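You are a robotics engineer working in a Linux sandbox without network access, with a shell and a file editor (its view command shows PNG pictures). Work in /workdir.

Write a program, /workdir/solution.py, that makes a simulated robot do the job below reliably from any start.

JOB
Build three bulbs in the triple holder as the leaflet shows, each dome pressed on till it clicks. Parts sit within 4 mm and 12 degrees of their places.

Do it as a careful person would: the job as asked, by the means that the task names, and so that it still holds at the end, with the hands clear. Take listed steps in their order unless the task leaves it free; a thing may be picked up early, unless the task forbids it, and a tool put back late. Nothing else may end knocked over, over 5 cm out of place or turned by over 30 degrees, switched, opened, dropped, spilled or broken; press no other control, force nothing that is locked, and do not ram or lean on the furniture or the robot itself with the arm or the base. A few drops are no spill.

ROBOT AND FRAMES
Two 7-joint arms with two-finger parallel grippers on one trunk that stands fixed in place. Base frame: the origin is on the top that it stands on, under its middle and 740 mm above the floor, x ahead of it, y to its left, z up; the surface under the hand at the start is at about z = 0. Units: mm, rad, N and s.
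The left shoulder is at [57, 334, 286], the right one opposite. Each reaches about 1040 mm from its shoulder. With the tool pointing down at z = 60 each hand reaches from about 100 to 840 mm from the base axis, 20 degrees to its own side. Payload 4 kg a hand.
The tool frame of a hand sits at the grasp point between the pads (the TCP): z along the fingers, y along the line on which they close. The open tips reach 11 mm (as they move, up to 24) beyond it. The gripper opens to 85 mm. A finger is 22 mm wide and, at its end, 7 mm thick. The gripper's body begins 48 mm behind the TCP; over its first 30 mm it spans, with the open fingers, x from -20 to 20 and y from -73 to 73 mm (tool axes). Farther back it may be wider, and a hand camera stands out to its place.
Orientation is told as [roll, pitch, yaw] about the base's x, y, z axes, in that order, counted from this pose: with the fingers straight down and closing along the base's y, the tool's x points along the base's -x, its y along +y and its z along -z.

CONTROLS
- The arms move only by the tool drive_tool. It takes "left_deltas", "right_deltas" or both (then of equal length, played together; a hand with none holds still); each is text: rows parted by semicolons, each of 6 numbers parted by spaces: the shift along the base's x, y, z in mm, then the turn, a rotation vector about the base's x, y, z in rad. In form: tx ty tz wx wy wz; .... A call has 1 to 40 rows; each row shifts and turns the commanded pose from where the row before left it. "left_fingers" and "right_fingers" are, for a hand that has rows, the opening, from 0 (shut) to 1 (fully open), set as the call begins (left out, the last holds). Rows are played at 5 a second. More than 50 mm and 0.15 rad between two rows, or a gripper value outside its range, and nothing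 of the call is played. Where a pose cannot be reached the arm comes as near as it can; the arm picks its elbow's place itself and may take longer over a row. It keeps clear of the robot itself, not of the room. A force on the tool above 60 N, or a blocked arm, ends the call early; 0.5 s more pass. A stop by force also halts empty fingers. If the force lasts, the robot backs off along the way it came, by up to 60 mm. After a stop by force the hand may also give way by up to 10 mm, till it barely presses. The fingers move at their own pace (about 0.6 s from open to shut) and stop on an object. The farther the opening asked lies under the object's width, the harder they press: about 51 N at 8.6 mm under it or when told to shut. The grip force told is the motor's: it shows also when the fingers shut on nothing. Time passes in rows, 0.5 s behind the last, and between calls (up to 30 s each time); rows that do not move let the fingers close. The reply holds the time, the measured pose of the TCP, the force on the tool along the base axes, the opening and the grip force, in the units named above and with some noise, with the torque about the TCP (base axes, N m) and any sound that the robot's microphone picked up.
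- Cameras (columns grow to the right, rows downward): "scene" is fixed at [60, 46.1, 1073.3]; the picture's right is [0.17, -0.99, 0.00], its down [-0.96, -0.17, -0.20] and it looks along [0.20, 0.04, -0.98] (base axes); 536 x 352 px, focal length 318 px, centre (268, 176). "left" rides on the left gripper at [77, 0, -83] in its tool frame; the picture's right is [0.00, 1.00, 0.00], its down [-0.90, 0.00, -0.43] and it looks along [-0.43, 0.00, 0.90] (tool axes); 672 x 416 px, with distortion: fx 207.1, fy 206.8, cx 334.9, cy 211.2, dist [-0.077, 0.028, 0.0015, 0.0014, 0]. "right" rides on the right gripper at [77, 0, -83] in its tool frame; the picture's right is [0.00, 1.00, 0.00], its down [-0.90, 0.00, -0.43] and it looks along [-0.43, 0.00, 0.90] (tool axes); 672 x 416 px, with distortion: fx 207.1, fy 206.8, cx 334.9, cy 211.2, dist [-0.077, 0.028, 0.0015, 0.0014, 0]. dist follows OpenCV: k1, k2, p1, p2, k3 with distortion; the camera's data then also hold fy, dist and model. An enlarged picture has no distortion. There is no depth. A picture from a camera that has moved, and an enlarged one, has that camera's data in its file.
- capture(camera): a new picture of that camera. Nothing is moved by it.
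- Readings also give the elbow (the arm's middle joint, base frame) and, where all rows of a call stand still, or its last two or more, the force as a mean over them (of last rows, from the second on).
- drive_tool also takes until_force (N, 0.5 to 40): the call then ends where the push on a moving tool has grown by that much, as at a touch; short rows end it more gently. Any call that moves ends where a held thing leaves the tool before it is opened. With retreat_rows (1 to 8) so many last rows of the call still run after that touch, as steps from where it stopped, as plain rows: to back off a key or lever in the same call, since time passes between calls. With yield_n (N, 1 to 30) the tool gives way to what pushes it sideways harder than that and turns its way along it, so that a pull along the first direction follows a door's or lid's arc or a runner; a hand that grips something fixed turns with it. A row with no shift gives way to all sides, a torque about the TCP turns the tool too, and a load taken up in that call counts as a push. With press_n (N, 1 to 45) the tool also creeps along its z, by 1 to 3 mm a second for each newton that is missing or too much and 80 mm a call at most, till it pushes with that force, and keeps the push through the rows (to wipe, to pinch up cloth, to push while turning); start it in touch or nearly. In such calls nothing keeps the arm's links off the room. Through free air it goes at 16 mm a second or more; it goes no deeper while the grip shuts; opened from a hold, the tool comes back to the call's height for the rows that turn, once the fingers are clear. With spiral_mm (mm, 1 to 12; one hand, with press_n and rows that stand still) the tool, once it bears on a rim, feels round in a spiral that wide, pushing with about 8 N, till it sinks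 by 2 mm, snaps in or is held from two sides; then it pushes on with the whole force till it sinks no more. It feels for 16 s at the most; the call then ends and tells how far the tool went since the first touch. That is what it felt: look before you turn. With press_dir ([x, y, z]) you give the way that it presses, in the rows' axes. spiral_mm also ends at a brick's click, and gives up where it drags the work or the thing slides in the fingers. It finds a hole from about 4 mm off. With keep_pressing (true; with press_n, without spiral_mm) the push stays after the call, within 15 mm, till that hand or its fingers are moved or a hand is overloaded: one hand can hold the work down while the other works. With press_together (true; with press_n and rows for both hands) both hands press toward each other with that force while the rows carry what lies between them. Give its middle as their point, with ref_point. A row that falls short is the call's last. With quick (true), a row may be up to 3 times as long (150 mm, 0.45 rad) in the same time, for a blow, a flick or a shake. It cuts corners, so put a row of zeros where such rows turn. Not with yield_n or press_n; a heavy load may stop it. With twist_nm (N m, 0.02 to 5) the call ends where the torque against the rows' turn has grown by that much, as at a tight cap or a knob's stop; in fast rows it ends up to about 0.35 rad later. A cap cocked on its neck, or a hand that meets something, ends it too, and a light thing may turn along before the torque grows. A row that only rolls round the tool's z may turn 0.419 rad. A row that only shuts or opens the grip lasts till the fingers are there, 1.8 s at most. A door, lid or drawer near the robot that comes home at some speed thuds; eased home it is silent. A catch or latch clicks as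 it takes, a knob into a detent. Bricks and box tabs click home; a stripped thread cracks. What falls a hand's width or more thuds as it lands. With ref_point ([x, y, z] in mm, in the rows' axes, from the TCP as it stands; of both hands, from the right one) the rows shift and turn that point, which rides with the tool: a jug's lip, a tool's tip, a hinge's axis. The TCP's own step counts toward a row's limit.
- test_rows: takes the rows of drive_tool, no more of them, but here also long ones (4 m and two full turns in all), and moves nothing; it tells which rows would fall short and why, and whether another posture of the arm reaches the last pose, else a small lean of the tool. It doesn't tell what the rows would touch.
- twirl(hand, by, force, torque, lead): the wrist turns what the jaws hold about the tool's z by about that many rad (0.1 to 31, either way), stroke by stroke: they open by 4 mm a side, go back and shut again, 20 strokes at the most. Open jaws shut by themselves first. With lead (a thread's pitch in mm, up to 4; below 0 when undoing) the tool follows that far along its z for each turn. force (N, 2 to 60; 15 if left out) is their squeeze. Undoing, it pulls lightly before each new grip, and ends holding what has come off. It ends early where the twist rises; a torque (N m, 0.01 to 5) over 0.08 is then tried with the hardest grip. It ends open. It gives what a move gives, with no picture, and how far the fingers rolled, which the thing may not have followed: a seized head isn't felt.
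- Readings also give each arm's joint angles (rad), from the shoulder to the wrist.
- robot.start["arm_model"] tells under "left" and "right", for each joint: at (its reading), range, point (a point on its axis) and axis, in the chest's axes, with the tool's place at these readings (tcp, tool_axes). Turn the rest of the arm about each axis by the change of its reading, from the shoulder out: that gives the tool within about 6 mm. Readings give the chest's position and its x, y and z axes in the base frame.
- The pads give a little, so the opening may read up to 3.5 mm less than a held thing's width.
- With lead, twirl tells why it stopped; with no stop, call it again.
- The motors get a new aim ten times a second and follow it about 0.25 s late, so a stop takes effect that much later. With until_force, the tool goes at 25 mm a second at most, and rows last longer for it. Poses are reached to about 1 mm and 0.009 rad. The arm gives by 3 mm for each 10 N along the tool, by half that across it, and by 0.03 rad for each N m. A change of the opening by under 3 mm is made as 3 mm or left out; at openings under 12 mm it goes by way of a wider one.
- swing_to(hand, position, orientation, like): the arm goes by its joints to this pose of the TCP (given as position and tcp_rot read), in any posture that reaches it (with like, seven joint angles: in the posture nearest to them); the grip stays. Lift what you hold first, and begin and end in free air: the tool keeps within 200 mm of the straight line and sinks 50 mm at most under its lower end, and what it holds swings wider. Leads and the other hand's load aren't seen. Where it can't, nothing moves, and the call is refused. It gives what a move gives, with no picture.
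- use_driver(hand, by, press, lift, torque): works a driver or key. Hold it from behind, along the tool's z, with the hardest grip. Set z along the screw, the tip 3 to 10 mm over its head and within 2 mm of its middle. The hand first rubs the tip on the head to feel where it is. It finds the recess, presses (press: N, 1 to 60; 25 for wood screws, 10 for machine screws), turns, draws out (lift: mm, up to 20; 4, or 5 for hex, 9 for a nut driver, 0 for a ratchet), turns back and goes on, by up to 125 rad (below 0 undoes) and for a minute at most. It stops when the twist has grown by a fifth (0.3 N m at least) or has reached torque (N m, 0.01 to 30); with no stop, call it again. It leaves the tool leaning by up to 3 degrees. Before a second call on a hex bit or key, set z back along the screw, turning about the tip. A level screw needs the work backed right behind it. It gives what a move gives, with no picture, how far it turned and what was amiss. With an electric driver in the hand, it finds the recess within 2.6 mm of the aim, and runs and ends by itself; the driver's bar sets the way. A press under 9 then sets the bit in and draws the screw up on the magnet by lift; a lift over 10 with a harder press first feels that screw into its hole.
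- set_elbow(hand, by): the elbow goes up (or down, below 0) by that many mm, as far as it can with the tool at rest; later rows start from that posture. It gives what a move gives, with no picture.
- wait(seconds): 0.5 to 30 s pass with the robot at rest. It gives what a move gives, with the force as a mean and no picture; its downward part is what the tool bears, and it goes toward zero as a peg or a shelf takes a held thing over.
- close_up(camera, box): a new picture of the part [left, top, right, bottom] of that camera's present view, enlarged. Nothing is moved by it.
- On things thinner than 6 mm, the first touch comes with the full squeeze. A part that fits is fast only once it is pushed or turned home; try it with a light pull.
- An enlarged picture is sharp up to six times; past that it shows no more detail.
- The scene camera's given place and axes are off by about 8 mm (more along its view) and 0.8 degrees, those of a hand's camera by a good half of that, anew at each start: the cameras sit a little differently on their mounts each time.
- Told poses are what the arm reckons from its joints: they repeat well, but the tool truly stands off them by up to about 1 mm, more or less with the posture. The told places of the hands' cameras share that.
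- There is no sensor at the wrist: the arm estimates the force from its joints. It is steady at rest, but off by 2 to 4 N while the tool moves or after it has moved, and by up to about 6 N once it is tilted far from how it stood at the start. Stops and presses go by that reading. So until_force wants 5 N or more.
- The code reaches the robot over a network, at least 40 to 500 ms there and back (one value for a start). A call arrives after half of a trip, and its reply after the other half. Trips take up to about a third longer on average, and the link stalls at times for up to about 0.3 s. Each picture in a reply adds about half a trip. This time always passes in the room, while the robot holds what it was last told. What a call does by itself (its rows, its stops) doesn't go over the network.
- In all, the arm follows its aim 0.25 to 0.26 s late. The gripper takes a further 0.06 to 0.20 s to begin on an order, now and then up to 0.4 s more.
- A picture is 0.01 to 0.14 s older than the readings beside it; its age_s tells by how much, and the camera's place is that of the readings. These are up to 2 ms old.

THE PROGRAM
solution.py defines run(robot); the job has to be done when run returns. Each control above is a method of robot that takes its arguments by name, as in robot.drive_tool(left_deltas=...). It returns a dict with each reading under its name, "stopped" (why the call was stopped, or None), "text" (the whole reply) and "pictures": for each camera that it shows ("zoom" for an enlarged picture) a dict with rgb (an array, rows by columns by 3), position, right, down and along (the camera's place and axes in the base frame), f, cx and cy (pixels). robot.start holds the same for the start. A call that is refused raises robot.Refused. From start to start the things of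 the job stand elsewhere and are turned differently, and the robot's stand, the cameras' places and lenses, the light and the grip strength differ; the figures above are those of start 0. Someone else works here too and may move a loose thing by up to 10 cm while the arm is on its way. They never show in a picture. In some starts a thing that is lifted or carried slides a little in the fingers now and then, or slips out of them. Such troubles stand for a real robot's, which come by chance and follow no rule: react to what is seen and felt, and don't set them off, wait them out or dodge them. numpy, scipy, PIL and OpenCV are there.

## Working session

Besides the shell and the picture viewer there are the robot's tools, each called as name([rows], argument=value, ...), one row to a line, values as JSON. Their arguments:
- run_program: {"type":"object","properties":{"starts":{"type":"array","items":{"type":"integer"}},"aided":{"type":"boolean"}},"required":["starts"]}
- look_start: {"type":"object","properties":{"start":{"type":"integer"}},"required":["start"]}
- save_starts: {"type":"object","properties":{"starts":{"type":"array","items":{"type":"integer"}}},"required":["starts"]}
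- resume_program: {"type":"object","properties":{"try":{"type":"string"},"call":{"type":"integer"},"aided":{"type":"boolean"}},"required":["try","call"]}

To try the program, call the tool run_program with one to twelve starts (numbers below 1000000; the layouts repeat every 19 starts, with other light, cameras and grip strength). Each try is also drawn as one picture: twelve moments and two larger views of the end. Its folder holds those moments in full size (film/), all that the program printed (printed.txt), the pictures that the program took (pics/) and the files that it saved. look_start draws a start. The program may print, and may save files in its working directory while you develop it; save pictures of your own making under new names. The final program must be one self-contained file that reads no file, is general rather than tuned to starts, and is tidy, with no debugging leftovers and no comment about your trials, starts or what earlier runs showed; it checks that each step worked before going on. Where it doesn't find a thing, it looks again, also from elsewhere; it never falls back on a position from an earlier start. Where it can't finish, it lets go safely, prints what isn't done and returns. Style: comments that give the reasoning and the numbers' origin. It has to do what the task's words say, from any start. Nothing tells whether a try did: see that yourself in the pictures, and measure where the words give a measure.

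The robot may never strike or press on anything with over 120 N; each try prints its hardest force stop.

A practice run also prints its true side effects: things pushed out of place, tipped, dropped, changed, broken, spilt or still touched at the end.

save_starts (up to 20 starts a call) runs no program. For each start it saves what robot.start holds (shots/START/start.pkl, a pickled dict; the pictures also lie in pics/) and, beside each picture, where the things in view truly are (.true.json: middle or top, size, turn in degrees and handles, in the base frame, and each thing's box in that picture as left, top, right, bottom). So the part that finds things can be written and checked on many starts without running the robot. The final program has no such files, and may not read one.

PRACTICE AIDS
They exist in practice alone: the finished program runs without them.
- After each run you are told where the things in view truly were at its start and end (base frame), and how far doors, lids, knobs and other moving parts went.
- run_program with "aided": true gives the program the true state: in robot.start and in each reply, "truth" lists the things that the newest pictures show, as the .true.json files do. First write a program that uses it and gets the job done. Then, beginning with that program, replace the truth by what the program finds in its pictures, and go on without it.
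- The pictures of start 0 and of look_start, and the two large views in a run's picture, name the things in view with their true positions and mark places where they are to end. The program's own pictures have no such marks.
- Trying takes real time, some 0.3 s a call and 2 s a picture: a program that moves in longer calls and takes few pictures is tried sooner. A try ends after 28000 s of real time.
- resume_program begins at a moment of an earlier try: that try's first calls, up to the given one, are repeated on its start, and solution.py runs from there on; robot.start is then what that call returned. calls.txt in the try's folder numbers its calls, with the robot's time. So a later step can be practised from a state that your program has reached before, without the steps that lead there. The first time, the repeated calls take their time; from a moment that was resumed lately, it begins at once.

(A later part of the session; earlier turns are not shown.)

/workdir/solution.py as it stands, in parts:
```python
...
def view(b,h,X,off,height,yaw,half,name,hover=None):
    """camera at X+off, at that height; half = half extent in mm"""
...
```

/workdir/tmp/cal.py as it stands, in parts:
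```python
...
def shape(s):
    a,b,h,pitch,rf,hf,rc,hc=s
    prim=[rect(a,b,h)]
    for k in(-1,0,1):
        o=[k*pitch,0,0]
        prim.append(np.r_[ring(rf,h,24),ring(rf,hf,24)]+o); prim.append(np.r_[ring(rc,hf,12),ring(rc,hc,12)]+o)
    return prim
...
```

View /workdir/tmp/a.png

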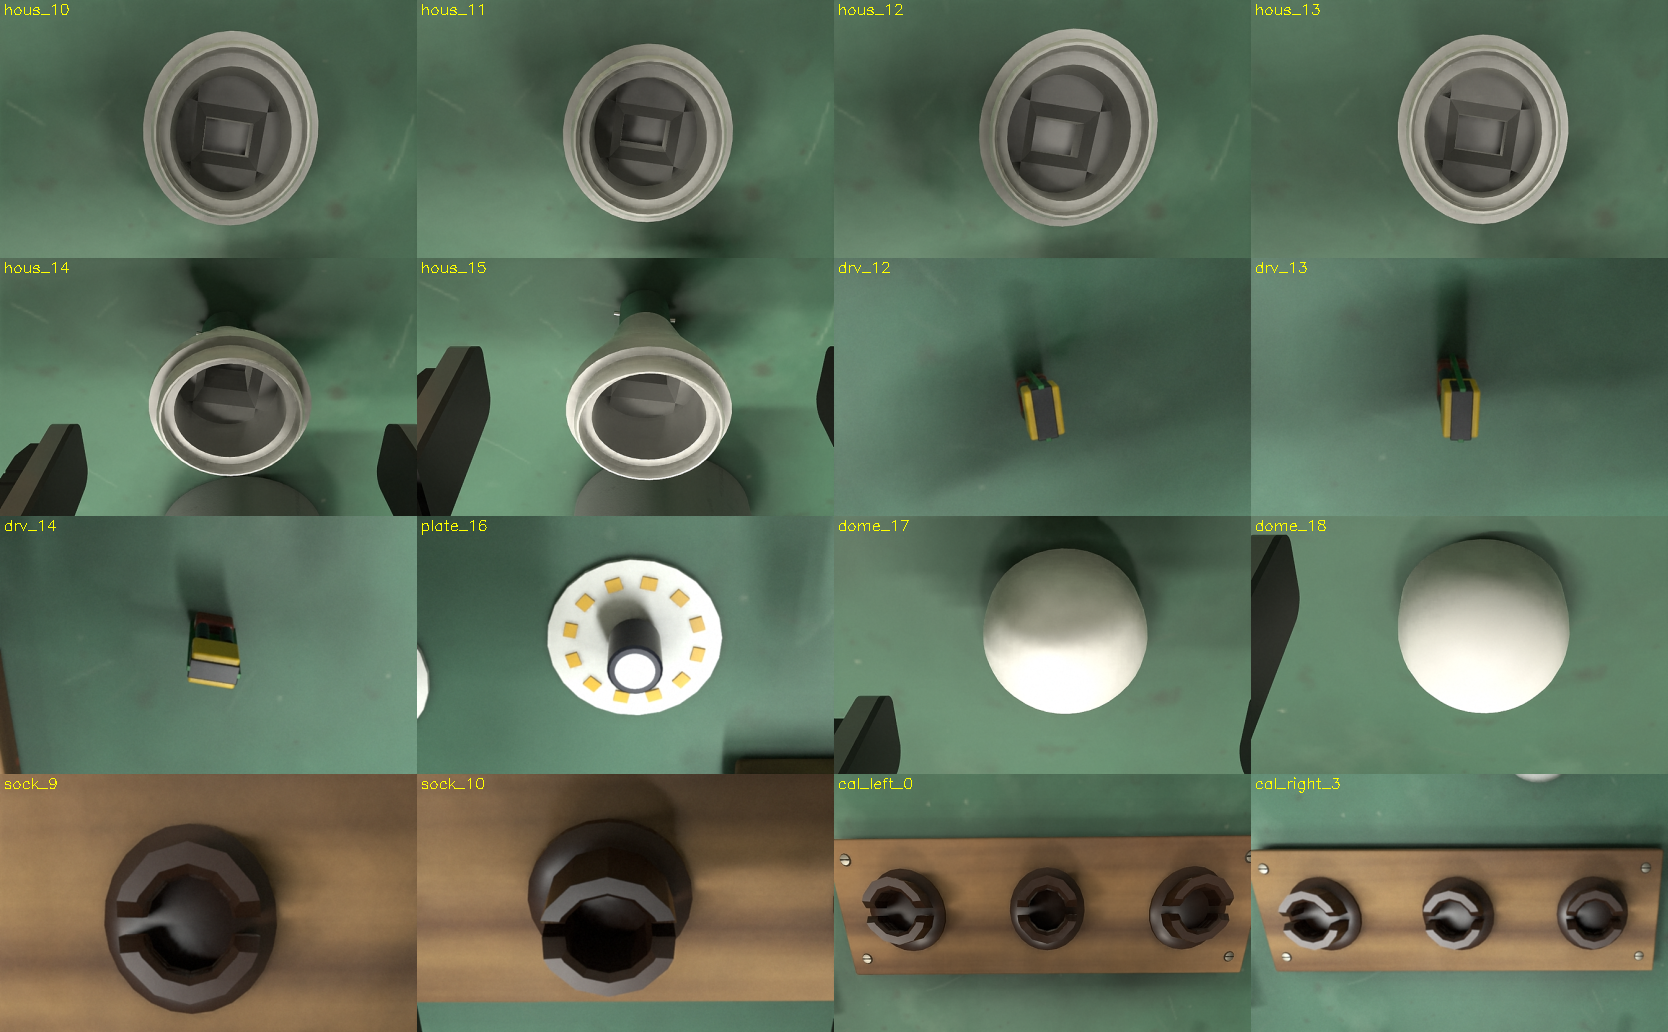

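```bash
mkdir -p /workdir/src && cd /workdir/src && cat > a_geom.py <<'E'
"""Build three LED bulbs in the triple holder, in the leaflet's order.

The hand cameras map the bench and are calibrated on the holder. Then the three housings,
the three drivers, the three diode plates and the three domes go in, one by one: look at the
part, take it, measure it in the hand together with its seat, lower it till it touches, let
go and look at the result. Each dome is pressed on its crown till the click is heard.

Units are mm, rad and N. A pose is a 4 x 4 matrix in the base frame unless stated otherwise.
"""
import itertools
from collections import namedtuple

import cv2
import numpy as np
from scipy.ndimage import gaussian_filter1d, map_coordinates
from scipy.spatial.transform import Rotation

DEG = np.pi / 180


class Trouble(Exception):
    """A step did not go as planned; the job looks again and tries anew."""


# ---------------------------------------------------------------------------------------------
# Geometry
# ---------------------------------------------------------------------------------------------

def shift(x=0.0, y=0.0, z=0.0):
    pose = np.eye(4)
    pose[:3, 3] = x, y, z
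    return pose


def turn(x=0.0, y=0.0, z=0.0):
    """The pose that turns by a rotation vector."""
    pose = np.eye(4)
    pose[:3, :3] = cv2.Rodrigues(np.array([x, y, z], float))[0]
    return pose


def turn_between(start, end):
    """The rotation vector, in base axes, that takes one pose's axes to the other's."""
    return Rotation.from_matrix(end[:3, :3] @ start[:3, :3].T).as_rotvec()


def apply(pose, points):
    return np.asarray(points, float) @ pose[:3, :3].T + pose[:3, 3]


def wrap(angle, period=2 * np.pi):
    return (angle + period / 2) % period - period / 2


def bearing(vector):
    return np.arctan2(vector[1], vector[0])


def apart(a, b):
    """The distance between two points as seen from above."""
    return np.hypot(a[0] - b[0], a[1] - b[1])


def ring(radius, z, count=32):
    angles = np.arange(count) * 2 * np.pi / count
    return np.c_[radius * np.cos(angles), radius * np.sin(angles), np.full(count, float(z))]


def lathe(*profile):
    """The points of a round body, from (radius, z) pairs."""
    return np.vstack([ring(radius, z) for radius, z in profile])


def frame(x0, x1, y0, y1, z):
    """The corners of a level rectangle and the middles of its sides."""
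    x, y = (x0 + x1) / 2, (y0 + y1) / 2
    return np.c_[[x0, x, x1, x1, x1, x, x0, x0], [y0, y0, y0, y, y1, y1, y1, y], np.full(8, z)]


def block(half_x, half_y, *heights):
    return np.vstack([frame(-half_x, half_x, -half_y, half_y, float(z)) for z in heights])


def loft(first, last, count):
    """Loops of points, evenly spaced from one loop to another."""
    return np.vstack([first + (last - first) * t for t in np.linspace(0, 1, count)])


# ---------------------------------------------------------------------------------------------
# The hand
# ---------------------------------------------------------------------------------------------

FULL_GAP = 85.0
CAMERA = np.array([77.0, 0.0, -83.0])   # in the tool frame
DOWN = np.diag([1.0, -1.0, -1.0, 1.0])  # fingers down, camera toward the base's x


def tool_pose(point, heading, lean=0.0):
    """The tool at a point, its camera toward `heading`, its body leaning from the camera."""
    return shift(*point) @ turn(z=heading) @ turn(y=-lean) @ DOWN


def tip_reach(gap):
    """How far the fingertips stand beyond the TCP: they swing on links of 57 mm."""
    return np.sqrt(57.15 ** 2 - (gap / 2 - 5.35) ** 2) - 32.4


def finger_pieces(gap):
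    """The fingers and the palm as convex pieces, in the tool frame."""
    tip, pad = tip_reach(gap), gap / 2
    # A finger is 22 x 7 at its end, 14 thick from 7 behind it, and 38 long; its links then
    # spread out to the knuckles.
    end, back, root = (frame(-11, 11, pad, pad + thick, tip - behind)
                       for thick, behind in ((7, 0), (14, 7), (15, 38)))
    finger = np.vstack([end, loft(back, root, 4)])
    links = loft(frame(-14, 14, pad, pad + 26, tip - 40), frame(-20, 20, 10, 76, -75), 4)
    links = np.vstack([links, frame(-20, 20, 10, 76, -105)])
    palm = loft(frame(-25, 25, -35, 35, -48), frame(-38, 38, -38, 38, -110), 4)
    return [finger, links, finger * [1, -1, 1], links * [1, -1, 1], palm]


def hand_points(gap):
    """Points all over the hand, its camera and the wrist, in the tool frame."""
    wrist = loft(ring(47, -115, 12), ring(47, -355, 12), 9)
    camera = loft(frame(55, 104, -24, 24, -62), frame(40, 104, -24, 24, -125), 4)
    housing = loft(frame(30, 80, -48, 48, -150), frame(30, 80, -48, 48, -195), 2)
    return np.vstack(finger_pieces(gap) + [wrist, camera, housing])


E
cat > b_view.py <<'E'
# ---------------------------------------------------------------------------------------------
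# Pictures
# ---------------------------------------------------------------------------------------------

TABLE_HUE = np.array([0.36, -0.11])  # log(G/R) and log(R/B) of the green top in neutral light


def hues(rgb):
    """log(G/R) and log(R/B): unlike brightness they stay put in the hand's shadow."""
    logs = np.log(rgb + 5)
    return np.stack([logs[..., 1] - logs[..., 0], logs[..., 0] - logs[..., 2]], -1)


def colour_cast(picture):
    """A camera's colour cast, from how it shows the green top."""
    rgb = cv2.GaussianBlur(picture["rgb"].astype(np.float32), (0, 0), 1)
    hue = hues(rgb)
    green = (hue[..., 0] > 0.22) & (rgb[..., 1] > 50)
    return np.median(hue[green], 0) - TABLE_HUE if green.sum() > 2000 else np.zeros(2)


def ramp(value, low, high):
    return np.clip((value - low) / (high - low), 0, 1)


def sample(field, uv):
    return map_coordinates(field, [uv[..., 1], uv[..., 0]], order=1, mode="nearest")


class View:
    """A picture of a hand camera, with its colours sorted and the robot masked out."""

    def __init__(self, picture, arm):
        self.picture, self.arm, self.tool = picture, arm, arm.pose
        self.rgb = picture["rgb"].astype(np.float32)
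        smooth = cv2.GaussianBlur(self.rgb, (0, 0), 0.7)
        hue = hues(smooth) - arm.cast
        green, warm = hue[..., 0], hue[..., 1]
        self.light = smooth.mean(-1)
        # Each ramp lies midway between two materials, as (green, warm): white (0, 0.05),
        # top (0.36, -0.11), wood (-0.25, 0.6), yellow (-0.15, 1.4), red (-1.0, 1.2).
        self.green = ramp(green, 0.10, 0.26) * ramp(self.light, 12, 24)
        self.wood = ramp(warm, 0.25, 0.45) * ramp(-green, 0.05, 0.15)
        self.white = (ramp(green, 0.28, 0.08) * ramp(warm, 0.5, 0.2) * ramp(-green, 0.25, 0.1)
                      * ramp(self.light, 25, 55))
        self.yellow = ramp(green + warm, 0.45, 0.95) * ramp(green, 0.3, 0.1) * ramp(self.light, 15, 35)
        self.red = ramp(-green, 0.2, 0.6)
        # Bright for wood, dark for the top and the sockets, and linear, so edges stay in place.
        self.ruddy = (self.rgb[..., 0] - 0.6 * self.rgb[..., 1]) / 40
        self.robot = self.cover([apply(self.tool, piece) for piece in finger_pieces(arm.gap)]
                                + arm.link.robot_pieces(arm), grow=2)

    def camera(self, fix=None):
        """The camera's place and axes; `fix` is its shift and turn on the mount."""
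        fix = self.arm.fix if fix is None else fix
        axes = np.array([self.picture[name] for name in ("right", "down", "along")])
        return self.picture["position"] + fix[:3] @ axes, turn(*fix[3:6])[:3, :3] @ axes

    def depth(self, points):
        place, axes = self.camera()
        return (np.asarray(points, float) - place) @ axes[2]

    def scale(self, point):
        """Pixels to the millimetre at a point."""
        return self.picture["f"] / max(self.depth(point), 20)

    def pixels(self, points, fix=None):
        picture = self.picture
        place, axes = self.camera(fix)
        local = (np.asarray(points, float) - place) @ axes.T
        # Points beside or behind the lens are kept far outside the picture, on their side.
        depth = np.maximum(local[..., 2], np.hypot(local[..., 0], local[..., 1]) / 3 + 1e-6)
        x, y = local[..., 0] / depth, local[..., 1] / depth
        if "dist" in picture:
            k1, k2, p1, p2, _ = picture["dist"]
            r2 = x * x + y * y
            gain = 1 + k1 * r2 + k2 * r2 * r2
            x, y = (x * gain + 2 * p1 * x * y + p2 * (r2 + 2 * x * x),
                    y * gain + 2 * p2 * x * y + p1 * (r2 + 2 * y * y))
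        # The centre is counted from the picture's corner, array indices from a pixel's middle.
        return np.stack([picture["f"] * x + picture["cx"] - 0.5,
                         picture.get("fy", picture["f"]) * y + picture["cy"] - 0.5], -1)

    def hit(self, uv, z):
        """Where the ray through a pixel meets the level z."""
        picture = self.picture
        lens = np.array([[picture["f"], 0, picture["cx"] - 0.5],
                         [0, picture.get("fy", picture["f"]), picture["cy"] - 0.5], [0, 0, 1]])
        flat = cv2.undistortPoints(np.array([[uv]], float), lens,
                                   np.asarray(picture.get("dist", np.zeros(5)), float))[0, 0]
        place, axes = self.camera()
        ray = np.r_[flat, 1] @ axes
        return place + ray * (z - place[2]) / min(ray[2], -1e-3)

    def steepness(self, points):
        """The cosine of the angle between the sight line to a point and the vertical."""
        sight = self.camera()[0] - np.asarray(points, float)
        return sight[..., 2] / np.linalg.norm(sight, axis=-1)

    def cover(self, pieces, grow=0):
        """The mask of the pixels that these convex pieces take up."""
        mask = np.zeros(self.light.shape, np.uint8)
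        for piece in pieces:
            front = piece[self.depth(piece) > 5]
            if len(front) > 2:
                cv2.fillConvexPoly(mask, cv2.convexHull(self.pixels(front).round().astype(np.int32)), 1)
        return cv2.dilate(mask, np.ones((2 * grow + 1,) * 2, np.uint8)) > 0

    def shows(self, uv, hidden=None):
        """Which of these pixels lie in the picture and are not masked."""
        height, width = self.light.shape
        u, v = uv[..., 0].round().astype(int), uv[..., 1].round().astype(int)
        within = (u > 1) & (u < width - 2) & (v > 1) & (v < height - 2)
        hidden = self.robot if hidden is None else hidden
        return within & ~hidden[v.clip(0, height - 1), u.clip(0, width - 1)]


E
cat > d_room.py <<'E'
# ---------------------------------------------------------------------------------------------
# The room
# ---------------------------------------------------------------------------------------------

# An upright obstacle: a rectangle of half sizes (a, b) with a rounded margin, from bottom to
# top. Its half size b shrinks by `taper` for each mm of height.
Solid = namedtuple("Solid", "x y yaw a b margin top bottom taper", defaults=(0.0, 0.0))

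SHOULDERS = {"left": np.array([60.0, 330.0, 285.6]), "right": np.array([60.0, -330.0, 285.6])}
BASES = [Solid(x, y, 0, 0, 0, 50, 340) for x, y, _ in SHOULDERS.values()]
# The scene camera's mast: its foot, the bracket on it, and the pole that leans back from there.
MAST = [Solid(0, 0, 0, 0, 0, 48, 200), Solid(-20, 0, 0, 70, 22, 4, 220, 60),
        Solid(-100, 0, 0, 50, 0, 30, 900, 100)]
# The leaflet is folded like a roof; the boards are given as half length, half width, height.
LEAFLET = (210.0, 96.5, 265.0)
HOLDER = (134.65, 39.7, 18.0)
SPARE_BOARDS = ((120.0, 35.0, 22.0), (95.0, 28.0, 18.0))
PITCH = 90.0  # between the holder's sockets


def solid_points(solid):
    """Points whose hull holds a solid."""
    loops = [block(solid.a, solid.b - solid.taper * z, z)[::2, None] + ring(solid.margin, 0, 12)
             for z in np.linspace(solid.bottom, solid.top, 5)]
    return apply(shift(solid.x, solid.y) @ turn(z=solid.yaw), np.vstack(loops).reshape(-1, 3))


def distance_to(solids, points):
    """The least distance from any of the points to any of the solids; below zero inside."""
    least = np.inf
    for solid in solids:
        near = points[points[:, 2] < solid.top + 40]
        if not len(near):
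            continue
        x, y, z = near[:, 0] - solid.x, near[:, 1] - solid.y, near[:, 2]
        cos, sin = np.cos(solid.yaw), np.sin(solid.yaw)
        u = np.abs(x * cos + y * sin) - solid.a
        v = np.abs(y * cos - x * sin) - solid.b + solid.taper * np.minimum(z, solid.top)
        level = np.hypot(u.clip(0), v.clip(0)) + np.minimum(np.maximum(u, v), 0) - solid.margin
        upright = np.maximum(z - solid.top, solid.bottom - z if solid.bottom else -np.inf)
        distance = np.hypot(level.clip(0), upright.clip(0)) + np.minimum(np.maximum(level, upright), 0)
        least = min(least, distance.min())
    return least


class Room:
    """What is known of the bench: its green top, the walls, the leaflet, boards and parts."""

    CELL = 4.0
    GRID = np.stack(np.meshgrid(np.arange(-300, 1100, CELL), np.arange(-1100, 900, CELL),
                                indexing="ij"), -1)
    # The bench stands in a corner: wherever its top ends ahead or to the right, a wall may rise.
    WALLWARD = np.array([[np.cos(a), np.sin(a)] for a in np.arange(-110, 56, 2.5) * DEG])

    def __init__(self):
        self.green = np.zeros(self.GRID.shape[:2], bool)
        self.outline = None      # of the top, a convex polygon
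        self.leaflet = None
        self.boards = []
        self.parts = []          # the loose parts
        self.built = [0.0] * 3   # the height of what stands in each socket
        self.holder = None

    def level(self, z):
        return np.dstack([self.GRID, np.full(self.GRID.shape[:2], z)])

    def add_floor(self, view):
        """Note where a picture shows the bare top."""
        points = self.level(0.0)
        uv = view.pixels(points)
        green = view.shows(uv) & (sample(view.green, uv) > 0.7) & (view.steepness(points) > 0.35)
        self.green |= cv2.morphologyEx(green.astype(np.uint8), cv2.MORPH_OPEN, np.ones((3, 3))) > 0
        # Green patches elsewhere in the room are small beside the top.
        _, labels, stats, _ = cv2.connectedComponentsWithStats(self.green.astype(np.uint8))
        large = 1 + np.flatnonzero(stats[1:, cv2.CC_STAT_AREA] * self.CELL ** 2 > 150 ** 2)
        if len(large):
            self.outline = cv2.convexHull(self.GRID[np.isin(labels, large)].astype(np.float32))

    def inset(self, point):
        """How far a point lies inside the edge of the top."""
        return cv2.pointPolygonTest(self.outline, (float(point[0]), float(point[1])), True)

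    def best_rectangle(self, field, pattern, reach):
        """The place, yaw and score at which `pattern(u, v)` matches a map best."""
        steps = np.arange(-round(reach / self.CELL), round(reach / self.CELL) + 1) * self.CELL
        x, y = np.meshgrid(steps, steps, indexing="ij")

        def match(yaw):
            weights = pattern(x * np.cos(yaw) + y * np.sin(yaw), y * np.cos(yaw) - x * np.sin(yaw))
            score = cv2.filter2D(field.astype(np.float32), -1, weights.astype(np.float32),
                                 borderType=cv2.BORDER_CONSTANT)
            cell = np.unravel_index(score.argmax(), score.shape)
            return float(score[cell]), *self.GRID[cell], yaw

        rough = max(match(yaw) for yaw in np.arange(-180, 180, 4) * DEG)
        return max(match(rough[3] + step) for step in np.arange(-3, 3.1, 1) * DEG)

    def solids(self, without=None):
        fixed = BASES + MAST + self.boards
        if self.leaflet is None:
            # Till the leaflet is found, it could stand anywhere.
            return fixed + [Solid(0, 0, 0, 2000, 2000, 0, LEAFLET[2] + 20)]
        fixed = fixed + [self.leaflet]
        if self.holder is not None:
            for index, top in enumerate(self.built):
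                x, y, _ = apply(self.holder, [(index - 1) * PITCH, 0, 0])
                fixed.append(Solid(x, y, 0, 0, 0, 28 if top else 24, top or 44.0))
        return fixed + [part.solid() for part in self.parts if part is not without]

    def clearance(self, points, without=None, others=()):
        """How near these points come to anything in the room."""
        # The walls are known to about 20 mm, from pictures that show their foot at a slant.
        walls = (self.outline[:, 0] @ self.WALLWARD.T).max(0) - 20
        return min((walls - points[:, :2] @ self.WALLWARD.T).min(),
                   distance_to(self.solids(without) + list(others), points))


E
cat > e_arm.py <<'E'
# ---------------------------------------------------------------------------------------------
# The arms
# ---------------------------------------------------------------------------------------------

UPPER_ARM, FOREARM, WRIST_TO_TCP = 420.8, 314.4, 309.5
HOME_RADIUS, HOME_HEIGHT = 310.0, 410.0  # high enough for the fingers to pass over the leaflet
ROUTE_HEIGHTS = (0, 90, 130, 170, 210, 260, 320, 380, 430)
NEAR, WIDE = 3.0, 12.0  # the room to leave when going straight up or down, and when travelling


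def rows_text(poses):
    return ";".join(" ".join(f"{value:.5f}" for value in np.r_[b[:3, 3] - a[:3, 3], turn_between(a, b)])
                    for a, b in zip(poses, poses[1:]))


class Link:
    """The robot, its two arms and their latest readings."""

    def __init__(self, robot, room):
        self.robot, self.readings = robot, robot.start
        self.arms = [Arm(side, self, room) for side in SHOULDERS]

    def other(self, arm):
        return next(other for other in self.arms if other is not arm)

    def call(self, control, **arguments):
        """Use a control that moves something, and keep its readings."""
        try:
            self.readings = getattr(self.robot, control)(**arguments)
        except self.robot.Refused as refusal:
            raise Trouble(f"{control} was refused: {refusal}") from refusal
        return self.readings

    def robot_pieces(self, viewer):
        """Convex pieces that hold as much of the robot as the viewer's camera may see."""
        ball = lathe((40, -45), (60, 0), (40, 45))[::4]
        pieces = [solid_points(solid) for solid in BASES + MAST[:2]]
        for arm in self.arms:
            joints = [arm.shoulder, np.array(self.readings[arm.side + "_elbow"])]
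            if arm is not viewer:
                joints.append(apply(arm.pose, [0, 0, -WRIST_TO_TCP]))
                pieces.append(apply(arm.pose, hand_points(arm.gap)))
            pieces += [loft(a + ball, b + ball, 8) for a, b in zip(joints, joints[1:])]
        return pieces


class Arm:
    """One arm with its hand and camera. It keeps its elbow up, over the line to its wrist."""

    def __init__(self, side, link, room):
        self.side, self.link, self.room = side, link, room
        self.shoulder = SHOULDERS[side]
        self.outward = 1 if side == "left" else -1
        self.lens = link.readings["pictures"][side]
        self.cast = colour_cast(self.lens)
        self.fix = np.zeros(6)   # the camera's shift and turn on its mount
        self.holder = None       # the holder's pose by this arm's own reckoning
        self.load = None         # points on what the hand holds, in the tool frame
        self.parked = False

    def read(self, name):
        return self.link.readings[f"{self.side}_{name}"]

    @property
    def pose(self):
        pose = shift(*self.read("position"))
        pose[:3, :3] = Rotation.from_euler("xyz", self.read("tcp_rot")).as_matrix() @ np.diag([-1, 1, -1])
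        return pose

    @property
    def gap(self):
        return float(np.clip(self.read("finger_gap"), 0, FULL_GAP))

    # -- kinematics --

    def joints(self, pose):
        """The joint angles for a pose with the elbow up, or None where that is out of reach."""
        wrist = apply(pose, [0, 0, -WRIST_TO_TCP]) - self.shoulder
        span, level = np.linalg.norm(wrist), np.hypot(wrist[0], wrist[1])
        # The elbow's stop keeps the wrist 244 mm from the shoulder; stretched out it is 735.
        if not 250 < span < 722 or level < 170:
            return None
        azimuth = bearing(wrist)
        lift = np.arctan2(level, wrist[2]) - np.arccos(
            (span ** 2 + UPPER_ARM ** 2 - FOREARM ** 2) / (2 * UPPER_ARM * span))
        elbow = np.arccos((span ** 2 - UPPER_ARM ** 2 - FOREARM ** 2) / (2 * UPPER_ARM * FOREARM))
        hand = (turn(z=azimuth) @ turn(y=lift + elbow)).T @ pose @ turn(z=np.pi)
        bend = np.arccos(np.clip(hand[2, 2], -1, 1))
        if bend > 1.95:
            return None
        sign = self.outward
        return np.array([-sign * azimuth, lift, 0, elbow, sign * bearing(hand[:2, 2]), bend,
                         sign * np.arctan2(hand[2, 1], -hand[2, 0])])

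    def coordinates(self, pose):
        """The wrist's bearing, the camera's heading counted from it, and the tool's tilt."""
        axis = np.cross([0, 0, -1], pose[:3, 2])
        tilt = axis * np.arctan2(np.linalg.norm(axis), -pose[2, 2]) / max(np.linalg.norm(axis), 1e-9)
        azimuth = bearing(apply(pose, [0, 0, -WRIST_TO_TCP]) - self.shoulder)
        return azimuth, wrap(bearing((turn(*tilt).T @ pose)[:2, 0]) - azimuth), tilt

    def twist(self, pose):
        """How far the last joint is from its middle; its stop is at 3.05."""
        return abs(self.coordinates(pose)[1])

    def can_reach(self, pose):
        return self.joints(pose) is not None and self.twist(pose) < 2.9

    def leg(self, start, end, count, arc=False):
        """Poses from start to end, straight or round the shoulder, never through the last
        joint's stop."""
        (azimuth0, twist0, tilt0), (azimuth1, twist1, tilt1) = map(self.coordinates, (start, end))
        a, b = start[:3, 3] - self.shoulder, end[:3, 3] - self.shoulder
        sweep = wrap(bearing(b) - bearing(a)) if arc else 0.0
        b = apply(turn(z=-sweep), b)
        poses = []
        for t in np.linspace(0, 1, count + 1):
            point = self.shoulder + apply(turn(z=sweep * t), a + (b - a) * t)
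            heading = azimuth0 + twist0 + (wrap(azimuth1 - azimuth0) + twist1 - twist0) * t
            poses.append(shift(*point) @ turn(*(tilt0 + (tilt1 - tilt0) * t)) @ turn(z=heading) @ DOWN)
        return poses

    def row_count(self, start, end, arc=False, step=35.0):
        """Rows for a leg, inside the limits of 50 mm and 0.15 rad a row."""
        poses = self.leg(start, end, 6, arc)
        return max(int(np.ceil(6 * max(np.linalg.norm(b[:3, 3] - a[:3, 3]) / step,
                                       np.linalg.norm(turn_between(a, b)) / 0.125)))
                   for a, b in zip(poses, poses[1:])) or 1

    # -- planning --

    def clearance(self, poses, gap=None, load=None, without=None):
        """How near the hand, with its load, comes to anything in these poses."""
        points = hand_points(self.gap if gap is None else gap)
        if load is not None:
            points = np.vstack([points, load])
        other, others = self.link.other(self), []
        if other.parked:
            x, y, z = other.pose[:3, 3]
            others = [Solid(x, y, 0, 0, 0, 90, z + 360, z - 25)]
        return self.room.clearance(np.vstack([apply(pose, points) for pose in poses]), without, others)

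    def routes(self, start, end, gap=None, load=None):
        """Free ways between two poses, the lowest first: back along the tool, across, and in.
        A route is a list of legs (start, end, arc)."""
        def backed(pose, height):
            return pose @ shift(z=-max(height - pose[2, 3], 0) / max(-pose[2, 2], 0.7))

        def free(a, b, arc, room):
            poses = self.leg(a, b, 2 * self.row_count(a, b, arc), arc)
            return (all(self.can_reach(pose) for pose in poses[2::2])
                    and self.clearance(poses, gap, load) >= room)

        # A pose that is hemmed in may be left, as long as the hand comes no nearer to anything.
        leave = min(NEAR, self.clearance([start], gap, load) - 0.5)
        lowest = min(start[2, 3], end[2, 3])
        for height in ROUTE_HEIGHTS:
            if 0 < height <= lowest:
                continue
            a, b = backed(start, height), backed(end, height)
            if not (free(start, a, False, leave) and free(b, end, False, NEAR)):
                return
            for arc in (False, True):
                if free(a, b, arc, WIDE):
                    legs = [(start, a, False), (a, b, arc), (b, end, False)]
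                    yield [leg for leg in legs if not np.allclose(leg[0], leg[1], atol=1e-4)]

    def test(self, legs):
        """Whether the robot finds all of these legs in reach, without meeting itself."""
        poses = [self.pose]
        for a, b, arc in legs:
            poses += self.leg(a, b, int(np.ceil(self.row_count(a, b, arc) / 5)), arc)[1:]
        try:
            reply = self.link.robot.test_rows(**{self.side + "_deltas": rows_text(poses[:41])})
        except self.link.robot.Refused:
            return False
        return "every row is in reach" in reply["text"]

    # -- moving --

    def drive(self, poses, gap=None, **options):
        """Play poses as rows; a stop is a trouble unless a touch was asked for."""
        if gap is not None:
            options[self.side + "_fingers"] = float(np.clip(gap / FULL_GAP, 0, 1))
        self.parked = False
        for first in range(0, len(poses) - 1, 40):
            reply = self.link.call("drive_tool", **options,
                                   **{self.side + "_deltas": rows_text(poses[first:first + 41])})
            if "left the tool" in (reply["stopped"] or ""):
                self.load = None
                raise Trouble("the part slipped from the fingers")
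            if reply["stopped"]:
                if "until_force" in options or "press_n" in options:
                    break
                raise Trouble(f"the {self.side} arm was stopped: {reply['stopped']}")
        return reply

    def move(self, end, arc=False, step=35.0, within=4.0, gap=None):
        """Go to a pose by one leg. Rows count from the measured pose, so that a rest left by
        friction or by a press is made up in the next round."""
        for _ in range(4):
            start = self.pose
            self.drive(self.leg(start, end, self.row_count(start, end, arc, step), arc), gap)
            miss = np.linalg.norm(self.pose[:3, 3] - end[:3, 3])
            askew = np.linalg.norm(turn_between(self.pose, end))
            if miss < within and askew < within / 100 + 0.003:
                return
        if miss > 4 or askew > 0.04:
            raise Trouble(f"the {self.side} arm fell {miss:.0f} mm short")

    def follow(self, legs):
        for _, end, arc in legs:
            self.move(end, arc)

    def route_to(self, end, then=()):
        """A free route from here that the robot can play, along with the legs after it."""
        for legs in itertools.islice(self.routes(self.pose, end, load=self.load), 4):
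            if not legs + list(then) or self.test(legs + list(then)):
                return legs
        return None

    def go(self, end):
        legs = self.route_to(end)
        if legs is None:
            raise Trouble(f"no free way for the {self.side} arm")
        self.follow(legs)

    def set_gap(self, gap):
        self.drive([self.pose] * 4, gap)

    def rest_pose(self, outward, twist=0.0):
        """A pose high over the bench, turned to the arm's own side by `outward`."""
        azimuth = self.outward * outward
        x, y, _ = self.shoulder + apply(turn(z=azimuth), [HOME_RADIUS, 0, 0])
        return tool_pose([x, y, HOME_HEIGHT], azimuth + twist)

    def square_up(self):
        """High up and away from the walls, swing into the posture with the elbow up."""
        home = self.rest_pose(-15 * DEG)
        angles = Rotation.from_matrix(home[:3, :3] @ np.diag([-1, 1, -1])).as_euler("xyz")
        self.link.call("swing_to", hand=self.side, position=home[:3, 3].tolist(),
                       orientation=angles.tolist(), like=self.joints(home).tolist())

    def park(self):
        """Stand aside, as far out as the walls allow."""
        if self.parked:
            return
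        for outward in np.arange(60, -16, -15) * DEG:
            pose = self.rest_pose(outward)
            if self.clearance([pose], FULL_GAP) > 25:
                self.go(pose)
                self.parked = True
                return

    # -- looking --

    def capture(self):
        return View(self.link.robot.capture(camera=self.side)["pictures"][self.side], self)

    def close_up(self, points):
        """An enlarged picture that holds these points."""
        x, y, z = (apply(np.linalg.inv(self.pose), points) - CAMERA).T
        # The camera is turned 25.5 degrees toward the fingers.
        depth, down = np.maximum(0.9026 * z - 0.4305 * x, 1), -0.9026 * x - 0.4305 * z
        flat = np.c_[y / depth, down / depth].clip(-2, 2)
        r2 = (flat ** 2).sum(1, keepdims=True)
        k1, k2 = self.lens["dist"][:2]
        uv = flat * (1 + k1 * r2 + k2 * r2 ** 2) * self.lens["f"] + [self.lens["cx"], self.lens["cy"]]
        size = np.array(self.lens["rgb"].shape[1::-1])
        # Past six times a picture shows no more; the margin allows for the camera's errors.
        half = size / 2 * np.clip(((np.ptp(uv, axis=0) + 24) / size).max(), 1 / 6, 1)
        middle = np.clip((uv.min(0) + uv.max(0)) / 2, half, size - half)
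        box = [int(value) for value in np.r_[middle - half, middle + half]]
        return View(self.link.robot.close_up(camera=self.side, box=box)["pictures"]["zoom"], self)

    def view_poses(self, point, height, headings=None, without=None):
        """Poses from which the camera sees a point, each with a cost: the best look straight
        down from about `height` above it."""
        here = self.pose
        headings = np.arange(12) * 30 * DEG if headings is None else headings
        for heading, slant, rise in itertools.product(headings, (0, 0.2, 0.45, 0.7), (0, 70, 150, 250)):
            above = height + rise
            eye = point + apply(turn(z=heading), [slant * above, 0, above])
            pose = tool_pose(eye, heading) @ shift(*-CAMERA)
            if self.can_reach(pose):
                swing = abs(self.coordinates(pose)[1] - self.coordinates(here)[1])
                yield (4 * slant + rise / 150 + 0.12 * swing + 0.1 * self.twist(pose) ** 2
                       + apart(pose[:3, 3], self.shoulder) / 1500), pose

    def sees(self, pose, point, without=None):
        """Whether the hand is free in this pose and nothing stands in the camera's way."""
        sight = loft(np.atleast_2d(point), np.atleast_2d(apply(pose, CAMERA)), 30)[5:]
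        return (self.clearance([pose], FULL_GAP) > WIDE
                and (self.room.leaflet is None or distance_to(self.room.solids(without), sight) > 12))


E
cat > /workdir/dev/p1.py <<'E'
import pickle,time
def dump(view,name):
    a=view.arm
    pickle.dump(dict(picture=view.picture,side=a.side,readings={k:v for k,v in a.link.readings.items() if k not in('pictures','truth')},fix=a.fix,cast=a.cast),open(name+'.pkl','wb'))
STATIONS=((430,-480),(200,-560),(430,-180),(190,-130),(190,130),(430,130),(330,430))
def run(robot):
    room=Room(); link=Link(robot,room)
    for arm in link.arms:
        v=View(arm.lens,arm); room.add_floor(v); dump(v,'start_'+arm.side)
    print('outline',cv2.approxPolyDP(room.outline,15,True)[:,0].tolist())
    for arm in sorted(link.arms,key=lambda a:a.outward*a.pose[1,3]):
        p=arm.pose
        for q in (shift(z=HOME_HEIGHT-p[2,3])@p, shift(*(arm.rest_pose(-15*DEG)[:3,3]-p[:3,3]))@p):
            s=arm.pose; n=int(np.linalg.norm(q[:3,3]-s[:3,3])/35)+1
            r=arm.drive([shift(*((q[:3,3]-s[:3,3])*t))@s for t in np.linspace(0,1,n+1)])
            print(arm.side,r['clock'],arm.read('position'),arm.read('joint angles'),arm.read('elbow'),'reach' in r['text'])
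    for arm in link.arms:
        arm.square_up(); print(arm.side,link.readings['clock'],arm.read('position'),arm.read('joint angles'),arm.read('elbow'))
    k=0
    for x,y in STATIONS:
        arm=link.arms[0] if y>0 else link.arms[1]
        t=time.process_time()
        try:
            link.other(arm).park()
            P=np.array([x,y,0.])
            for cost,pose in sorted(arm.view_poses(P,420),key=lambda c:c[0]):
                if arm.sees(pose,P):
                    legs=arm.route_to(pose)
                    if legs is not None: break
            else: print('no view',P); continue
            arm.follow(legs)
        except Trouble as e:
            print('TROUBLE',e); continue
        v=arm.capture(); room.add_floor(v); dump(v,f'sv{k}'); k+=1
        print((x,y),round(cost,2),link.readings['clock'],arm.read('position'),arm.read('tcp_rot'),arm.read('joint angles'),arm.read('elbow'),'cpu',round(time.process_time()-t,1))
    print('outline',cv2.approxPolyDP(room.outline,15,True)[:,0].tolist())
E
cd /workdir && cat src/a_geom.py src/b_view.py src/d_room.py src/e_arm.py dev/p1.py > solution.py && python3 -c "import solution"
```

```text
(no output)
```

run_program(starts=[9,15])

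```text
start 9: the program ran to its end; ended at 50 s after 31 calls; force stops 0; side effects: none; picture: runs/012_start9/film.png
truly, at the start (base frame, mm): bulb housing middle [237.0, -101.0, 35.0], turned 102.0 degrees; lamp driver middle [320.0, -354.0, 19.0], turned 143.0 degrees; diode plate middle [408.0, -460.0, 8.0], turned -122.0 degrees; bulb housing middle [378.0, -57.0, 35.0], turned 127.0 degrees; lamp driver middle [670.0, -245.0, 19.0], turned -144.0 degrees; diode plate middle [662.0, -100.0, 8.0], turned 66.0 degrees; bulb housing middle [333.0, 57.0, 35.0], turned -73.0 degrees; lamp driver middle [572.0, -134.0, 19.0], turned -77.0 degrees; diode plate middle [533.0, -522.0, 8.0], turned 105.0 degrees; bulb dome middle [310.0, -268.0, 16.0], turned 175.0 degrees; bulb dome middle [236.0, 94.0, 16.0], turned -118.0 degrees; bulb dome middle [119.0, 163.0, 16.0], turned -28.0 degrees; leaflet middle [492.0, 154.0, 133.0], turned -39.0 degrees; driver board block middle [495.0, -354.0, 9.0], turned -45.0 degrees; housing board middle [99.0, 57.0, 11.0], turned -45.0 degrees
truly, at the end (base frame, mm): bulb housing middle [237.0, -101.0, 35.0], turned 102.0 degrees; lamp driver middle [320.0, -354.0, 19.0], turned 143.0 degrees; diode plate middle [408.0, -460.0, 8.0], turned -122.0 degrees; bulb housing middle [378.0, -57.0, 35.0], turned 127.0 degrees; lamp driver middle [670.0, -245.0, 19.0], turned -144.0 degrees; diode plate middle [662.0, -100.0, 8.0], turned 66.0 degrees; bulb housing middle [333.0, 57.0, 35.0], turned -73.0 degrees; lamp driver middle [572.0, -134.0, 19.0], turned -77.0 degrees; diode plate middle [533.0, -522.0, 8.0], turned 105.0 degrees; bulb dome middle [310.0, -268.0, 16.0], turned 175.0 degrees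; bulb dome middle [236.0, 94.0, 16.0], turned -118.0 degrees; bulb dome middle [119.0, 163.0, 16.0], turned -28.0 degrees; leaflet middle [492.0, 154.0, 133.0], turned -39.0 degrees
outline [[268.0, 504.0], [236.0, 324.0], [220.0, -552.0], [504.0, -824.0], [908.0, -416.0], [912.0, -64.0], [748.0, 104.0]]
left 1.6 [453.9, 69.0, 410.4] [0.384, 0.417, -0.354, 1.023, 0.141, 1.721, 2.454] [217.9, 272.0, 671.0] False
left 3.5 [359.8, 250.0, 409.5] [-0.002, -0.005, -0.251, 1.536, -0.005, 1.607, 2.89] [56.0, 336.1, 707.1] False
right 5.1 [442.4, -315.9, 410.1] [-0.834, 0.574, -1.621, 1.321, 0.592, 1.805, 2.499] [201.0, -503.1, 643.0] False
right 6.5 [359.1, -249.7, 409.9] [-0.96, 0.429, -1.805, 1.517, 0.426, 1.716, 2.34] [145.8, -476.1, 670.8] False
left 15.7 [359.5, 249.7, 410.1] [0.01, -0.003, -0.241, 1.532, -0.003, 1.611, 0.01] [57.1, 335.9, 707.0]
right 23.2 [359.5, -250.0, 410.3] [-0.012, -0.002, -0.265, 1.531, -0.002, 1.614, 0.009] [58.0, -336.1, 707.1]
(430, -480) 0.24 26.5 [363.8, -442.3, 336.5] [0.0, -0.004, 2.613] [-0.312, 0.037, 0.047, 1.726, -0.002, 1.382, -0.169] [74.1, -340.0, 706.1] cpu 0.1
(200, -560) 0.15 28.8 [160.9, -492.6, 337.4] [-0.007, 0.007, 2.098] [-0.548, -0.326, 0.312, 2.007, 0.094, 1.44, -0.209] [-57.1, -264.9, 684.9] cpu 0.1
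(430, -180) 0.24 33.2 [363.8, -218.9, 336.9] [0.011, 0.0, -2.618] [0.04, 0.045, -0.332, 1.719, 0.026, 1.377, 0.147] [77.0, -334.9, 706.0] cpu 0.1
(190, -130) 0.26 36.7 [123.8, -167.4, 336.8] [-0.002, 0.0, -2.62] [0.147, -0.445, -0.562, 2.009, -0.234, 1.518, -0.129] [-121.9, -363.2, 664.2] cpu 0.1
(190, 130) 0.24 43.9 [123.1, 168.8, 337.1] [-0.002, 0.003, 2.625] [0.199, -0.44, -0.539, 2.011, -0.218, 1.513, -0.166] [-116.9, 371.9, 665.2] cpu 0.1
(430, 130) 0.28 46.6 [353.2, 130.8, 336.7] [0.0, -0.005, 3.138] [0.07, 0.15, -0.607, 1.628, 0.084, 1.393, -0.682] [119.9, 332.0, 702.0] cpu 0.1
(330, 430) 0.19 49.4 [263.0, 391.5, 337.0] [0.005, 0.005, -2.618] [-0.36, -0.239, -0.04, 1.963, -0.012, 1.412, -0.201] [-36.0, 300.0, 694.1] cpu 0.1
outline [[908.0, -416.0], [912.0, -64.0], [216.0, 632.0], [-228.0, 176.0], [-300.0, 40.0], [-300.0, -24.0], [-204.0, -152.0], [496.0, -836.0]]

start 15: the program ran to its end; ended at 56 s after 31 calls; force stops 0; side effects: none; picture: runs/012_start15/film.png
truly, at the start (base frame, mm): bulb housing middle [135.0, -18.0, 35.0], turned -171.0 degrees; lamp driver middle [147.0, -269.0, 19.0], turned -168.0 degrees; diode plate middle [142.0, -205.0, 8.0], turned 121.0 degrees; bulb housing middle [142.0, -120.0, 35.0], turned 139.0 degrees; lamp driver middle [61.0, -256.0, 19.0], turned 34.0 degrees; diode plate middle [344.0, -424.0, 8.0], turned -149.0 degrees; bulb housing middle [189.0, 74.0, 35.0], turned -55.0 degrees; diode plate middle [376.0, -272.0, 8.0], turned 85.0 degrees; bulb dome middle [371.0, -189.0, 16.0], turned -91.0 degrees; bulb dome middle [435.0, 201.0, 16.0], turned 161.0 degrees; bulb dome middle [358.0, 68.0, 16.0], turned -166.0 degrees; leaflet middle [542.0, -157.0, 133.0], turned -86.0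 degrees; driver board block middle [200.0, -450.0, 9.0], turned -90.0 degrees
truly, at the end (base frame, mm): bulb housing middle [135.0, -18.0, 35.0], turned -171.0 degrees; lamp driver middle [147.0, -269.0, 19.0], turned -168.0 degrees; diode plate middle [142.0, -205.0, 8.0], turned 121.0 degrees; bulb housing middle [142.0, -120.0, 35.0], turned 139.0 degrees; lamp driver middle [61.0, -256.0, 19.0], turned 34.0 degrees; diode plate middle [344.0, -424.0, 8.0], turned -149.0 degrees; bulb housing middle [189.0, 74.0, 35.0], turned -55.0 degrees; lamp driver middle [122.0, -441.0, 19.0], turned 7.0 degrees; diode plate middle [376.0, -272.0, 8.0], turned 85.0 degrees; bulb dome middle [371.0, -189.0, 16.0], turned -91.0 degrees; bulb dome middle [435.0, 201.0, 16.0], turned 161.0 degrees; bulb dome middle [358.0, 68.0, 16.0], turned -166.0 degrees; housing board middle [205.0, 159.0, 11.0], turned -63.0 degrees; driver board block middle [200.0, -450.0, 9.0], turned -90.0 degrees
outline [[700.0, -792.0], [688.0, 428.0], [228.0, 428.0], [212.0, -352.0], [296.0, -788.0]]
left 1.1 [458.9, -23.1, 410.2] [0.639, 0.585, -0.211, 0.731, 0.119, 1.833, 2.356] [249.1, 196.0, 637.0] False
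left 3.6 [358.8, 250.3, 409.6] [0.14, -0.009, -0.113, 1.539, -0.003, 1.609, 2.887] [56.0, 336.1, 707.0] False
right 5.8 [515.7, -505.0, 409.8] [0.051, 0.499, 0.84, 0.986, -0.374, 1.791, -2.501] [265.9, -327.1, 653.2] False
right 9.8 [358.0, -249.6, 409.8] [1.778, 0.284, 1.955, 1.571, -0.265, 1.676, -2.979] [48.1, -205.9, 687.8] False
left 18.8 [359.5, 249.5, 409.8] [0.129, -0.005, -0.129, 1.536, 0.002, 1.613, 0.007] [58.0, 335.9, 707.0]
right 28.1 [360.2, -250.3, 409.5] [0.693, -0.021, 0.429, 1.55, 0.009, 1.613, -0.002] [59.0, -337.9, 706.8]
(430, -480) 0.24 33.2 [362.5, -441.4, 337.7] [0.0, 0.003, 2.618] [0.344, 0.016, 0.721, 1.749, -0.009, 1.377, -0.145] [72.0, -333.2, 706.2] cpu 0.1
(200, -560) 0.14 35.2 [160.7, -492.8, 337.2] [-0.003, 0.002, 2.092] [0.126, -0.471, 0.653, 2.012, 0.278, 1.511, -0.592] [-125.0, -360.1, 662.0] cpu 0.1
(430, -180) 0.24 38.7 [365.0, -218.6, 337.2] [0.005, -0.009, -2.618] [0.649, 0.037, 0.311, 1.726, -0.003, 1.388, 0.187] [77.1, -324.0, 705.9] cpu 0.1
(190, -130) 0.26 41.2 [122.6, -169.1, 337.3] [-0.003, 0.007, -2.62] [0.876, -0.351, -0.19, 2.023, -0.065, 1.456, -0.529] [-29.1, -444.8, 680.9] cpu 0.1
(190, 130) 0.24 50.0 [123.2, 168.8, 336.4] [-0.007, 0.005, 2.618] [0.37, -0.403, -0.471, 2.014, -0.173, 1.489, -0.271] [-94.0, 395.8, 671.9] cpu 0.1
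(430, 130) 0.28 53.2 [352.5, 130.1, 337.9] [0.005, -0.005, -3.138] [0.218, 0.131, -0.426, 1.632, 0.049, 1.391, -0.654] [111.9, 324.2, 703.0] cpu 0.1
(330, 430) 0.19 56.4 [264.0, 391.7, 336.6] [-0.002, -0.004, -2.622] [-0.188, -0.234, 0.08, 1.962, 0.021, 1.417, -0.258] [-35.9, 317.1, 695.0] cpu 0.1
outline [[700.0, -792.0], [696.0, 448.0], [-132.0, 428.0], [-152.0, 364.0], [-140.0, -792.0]]
```

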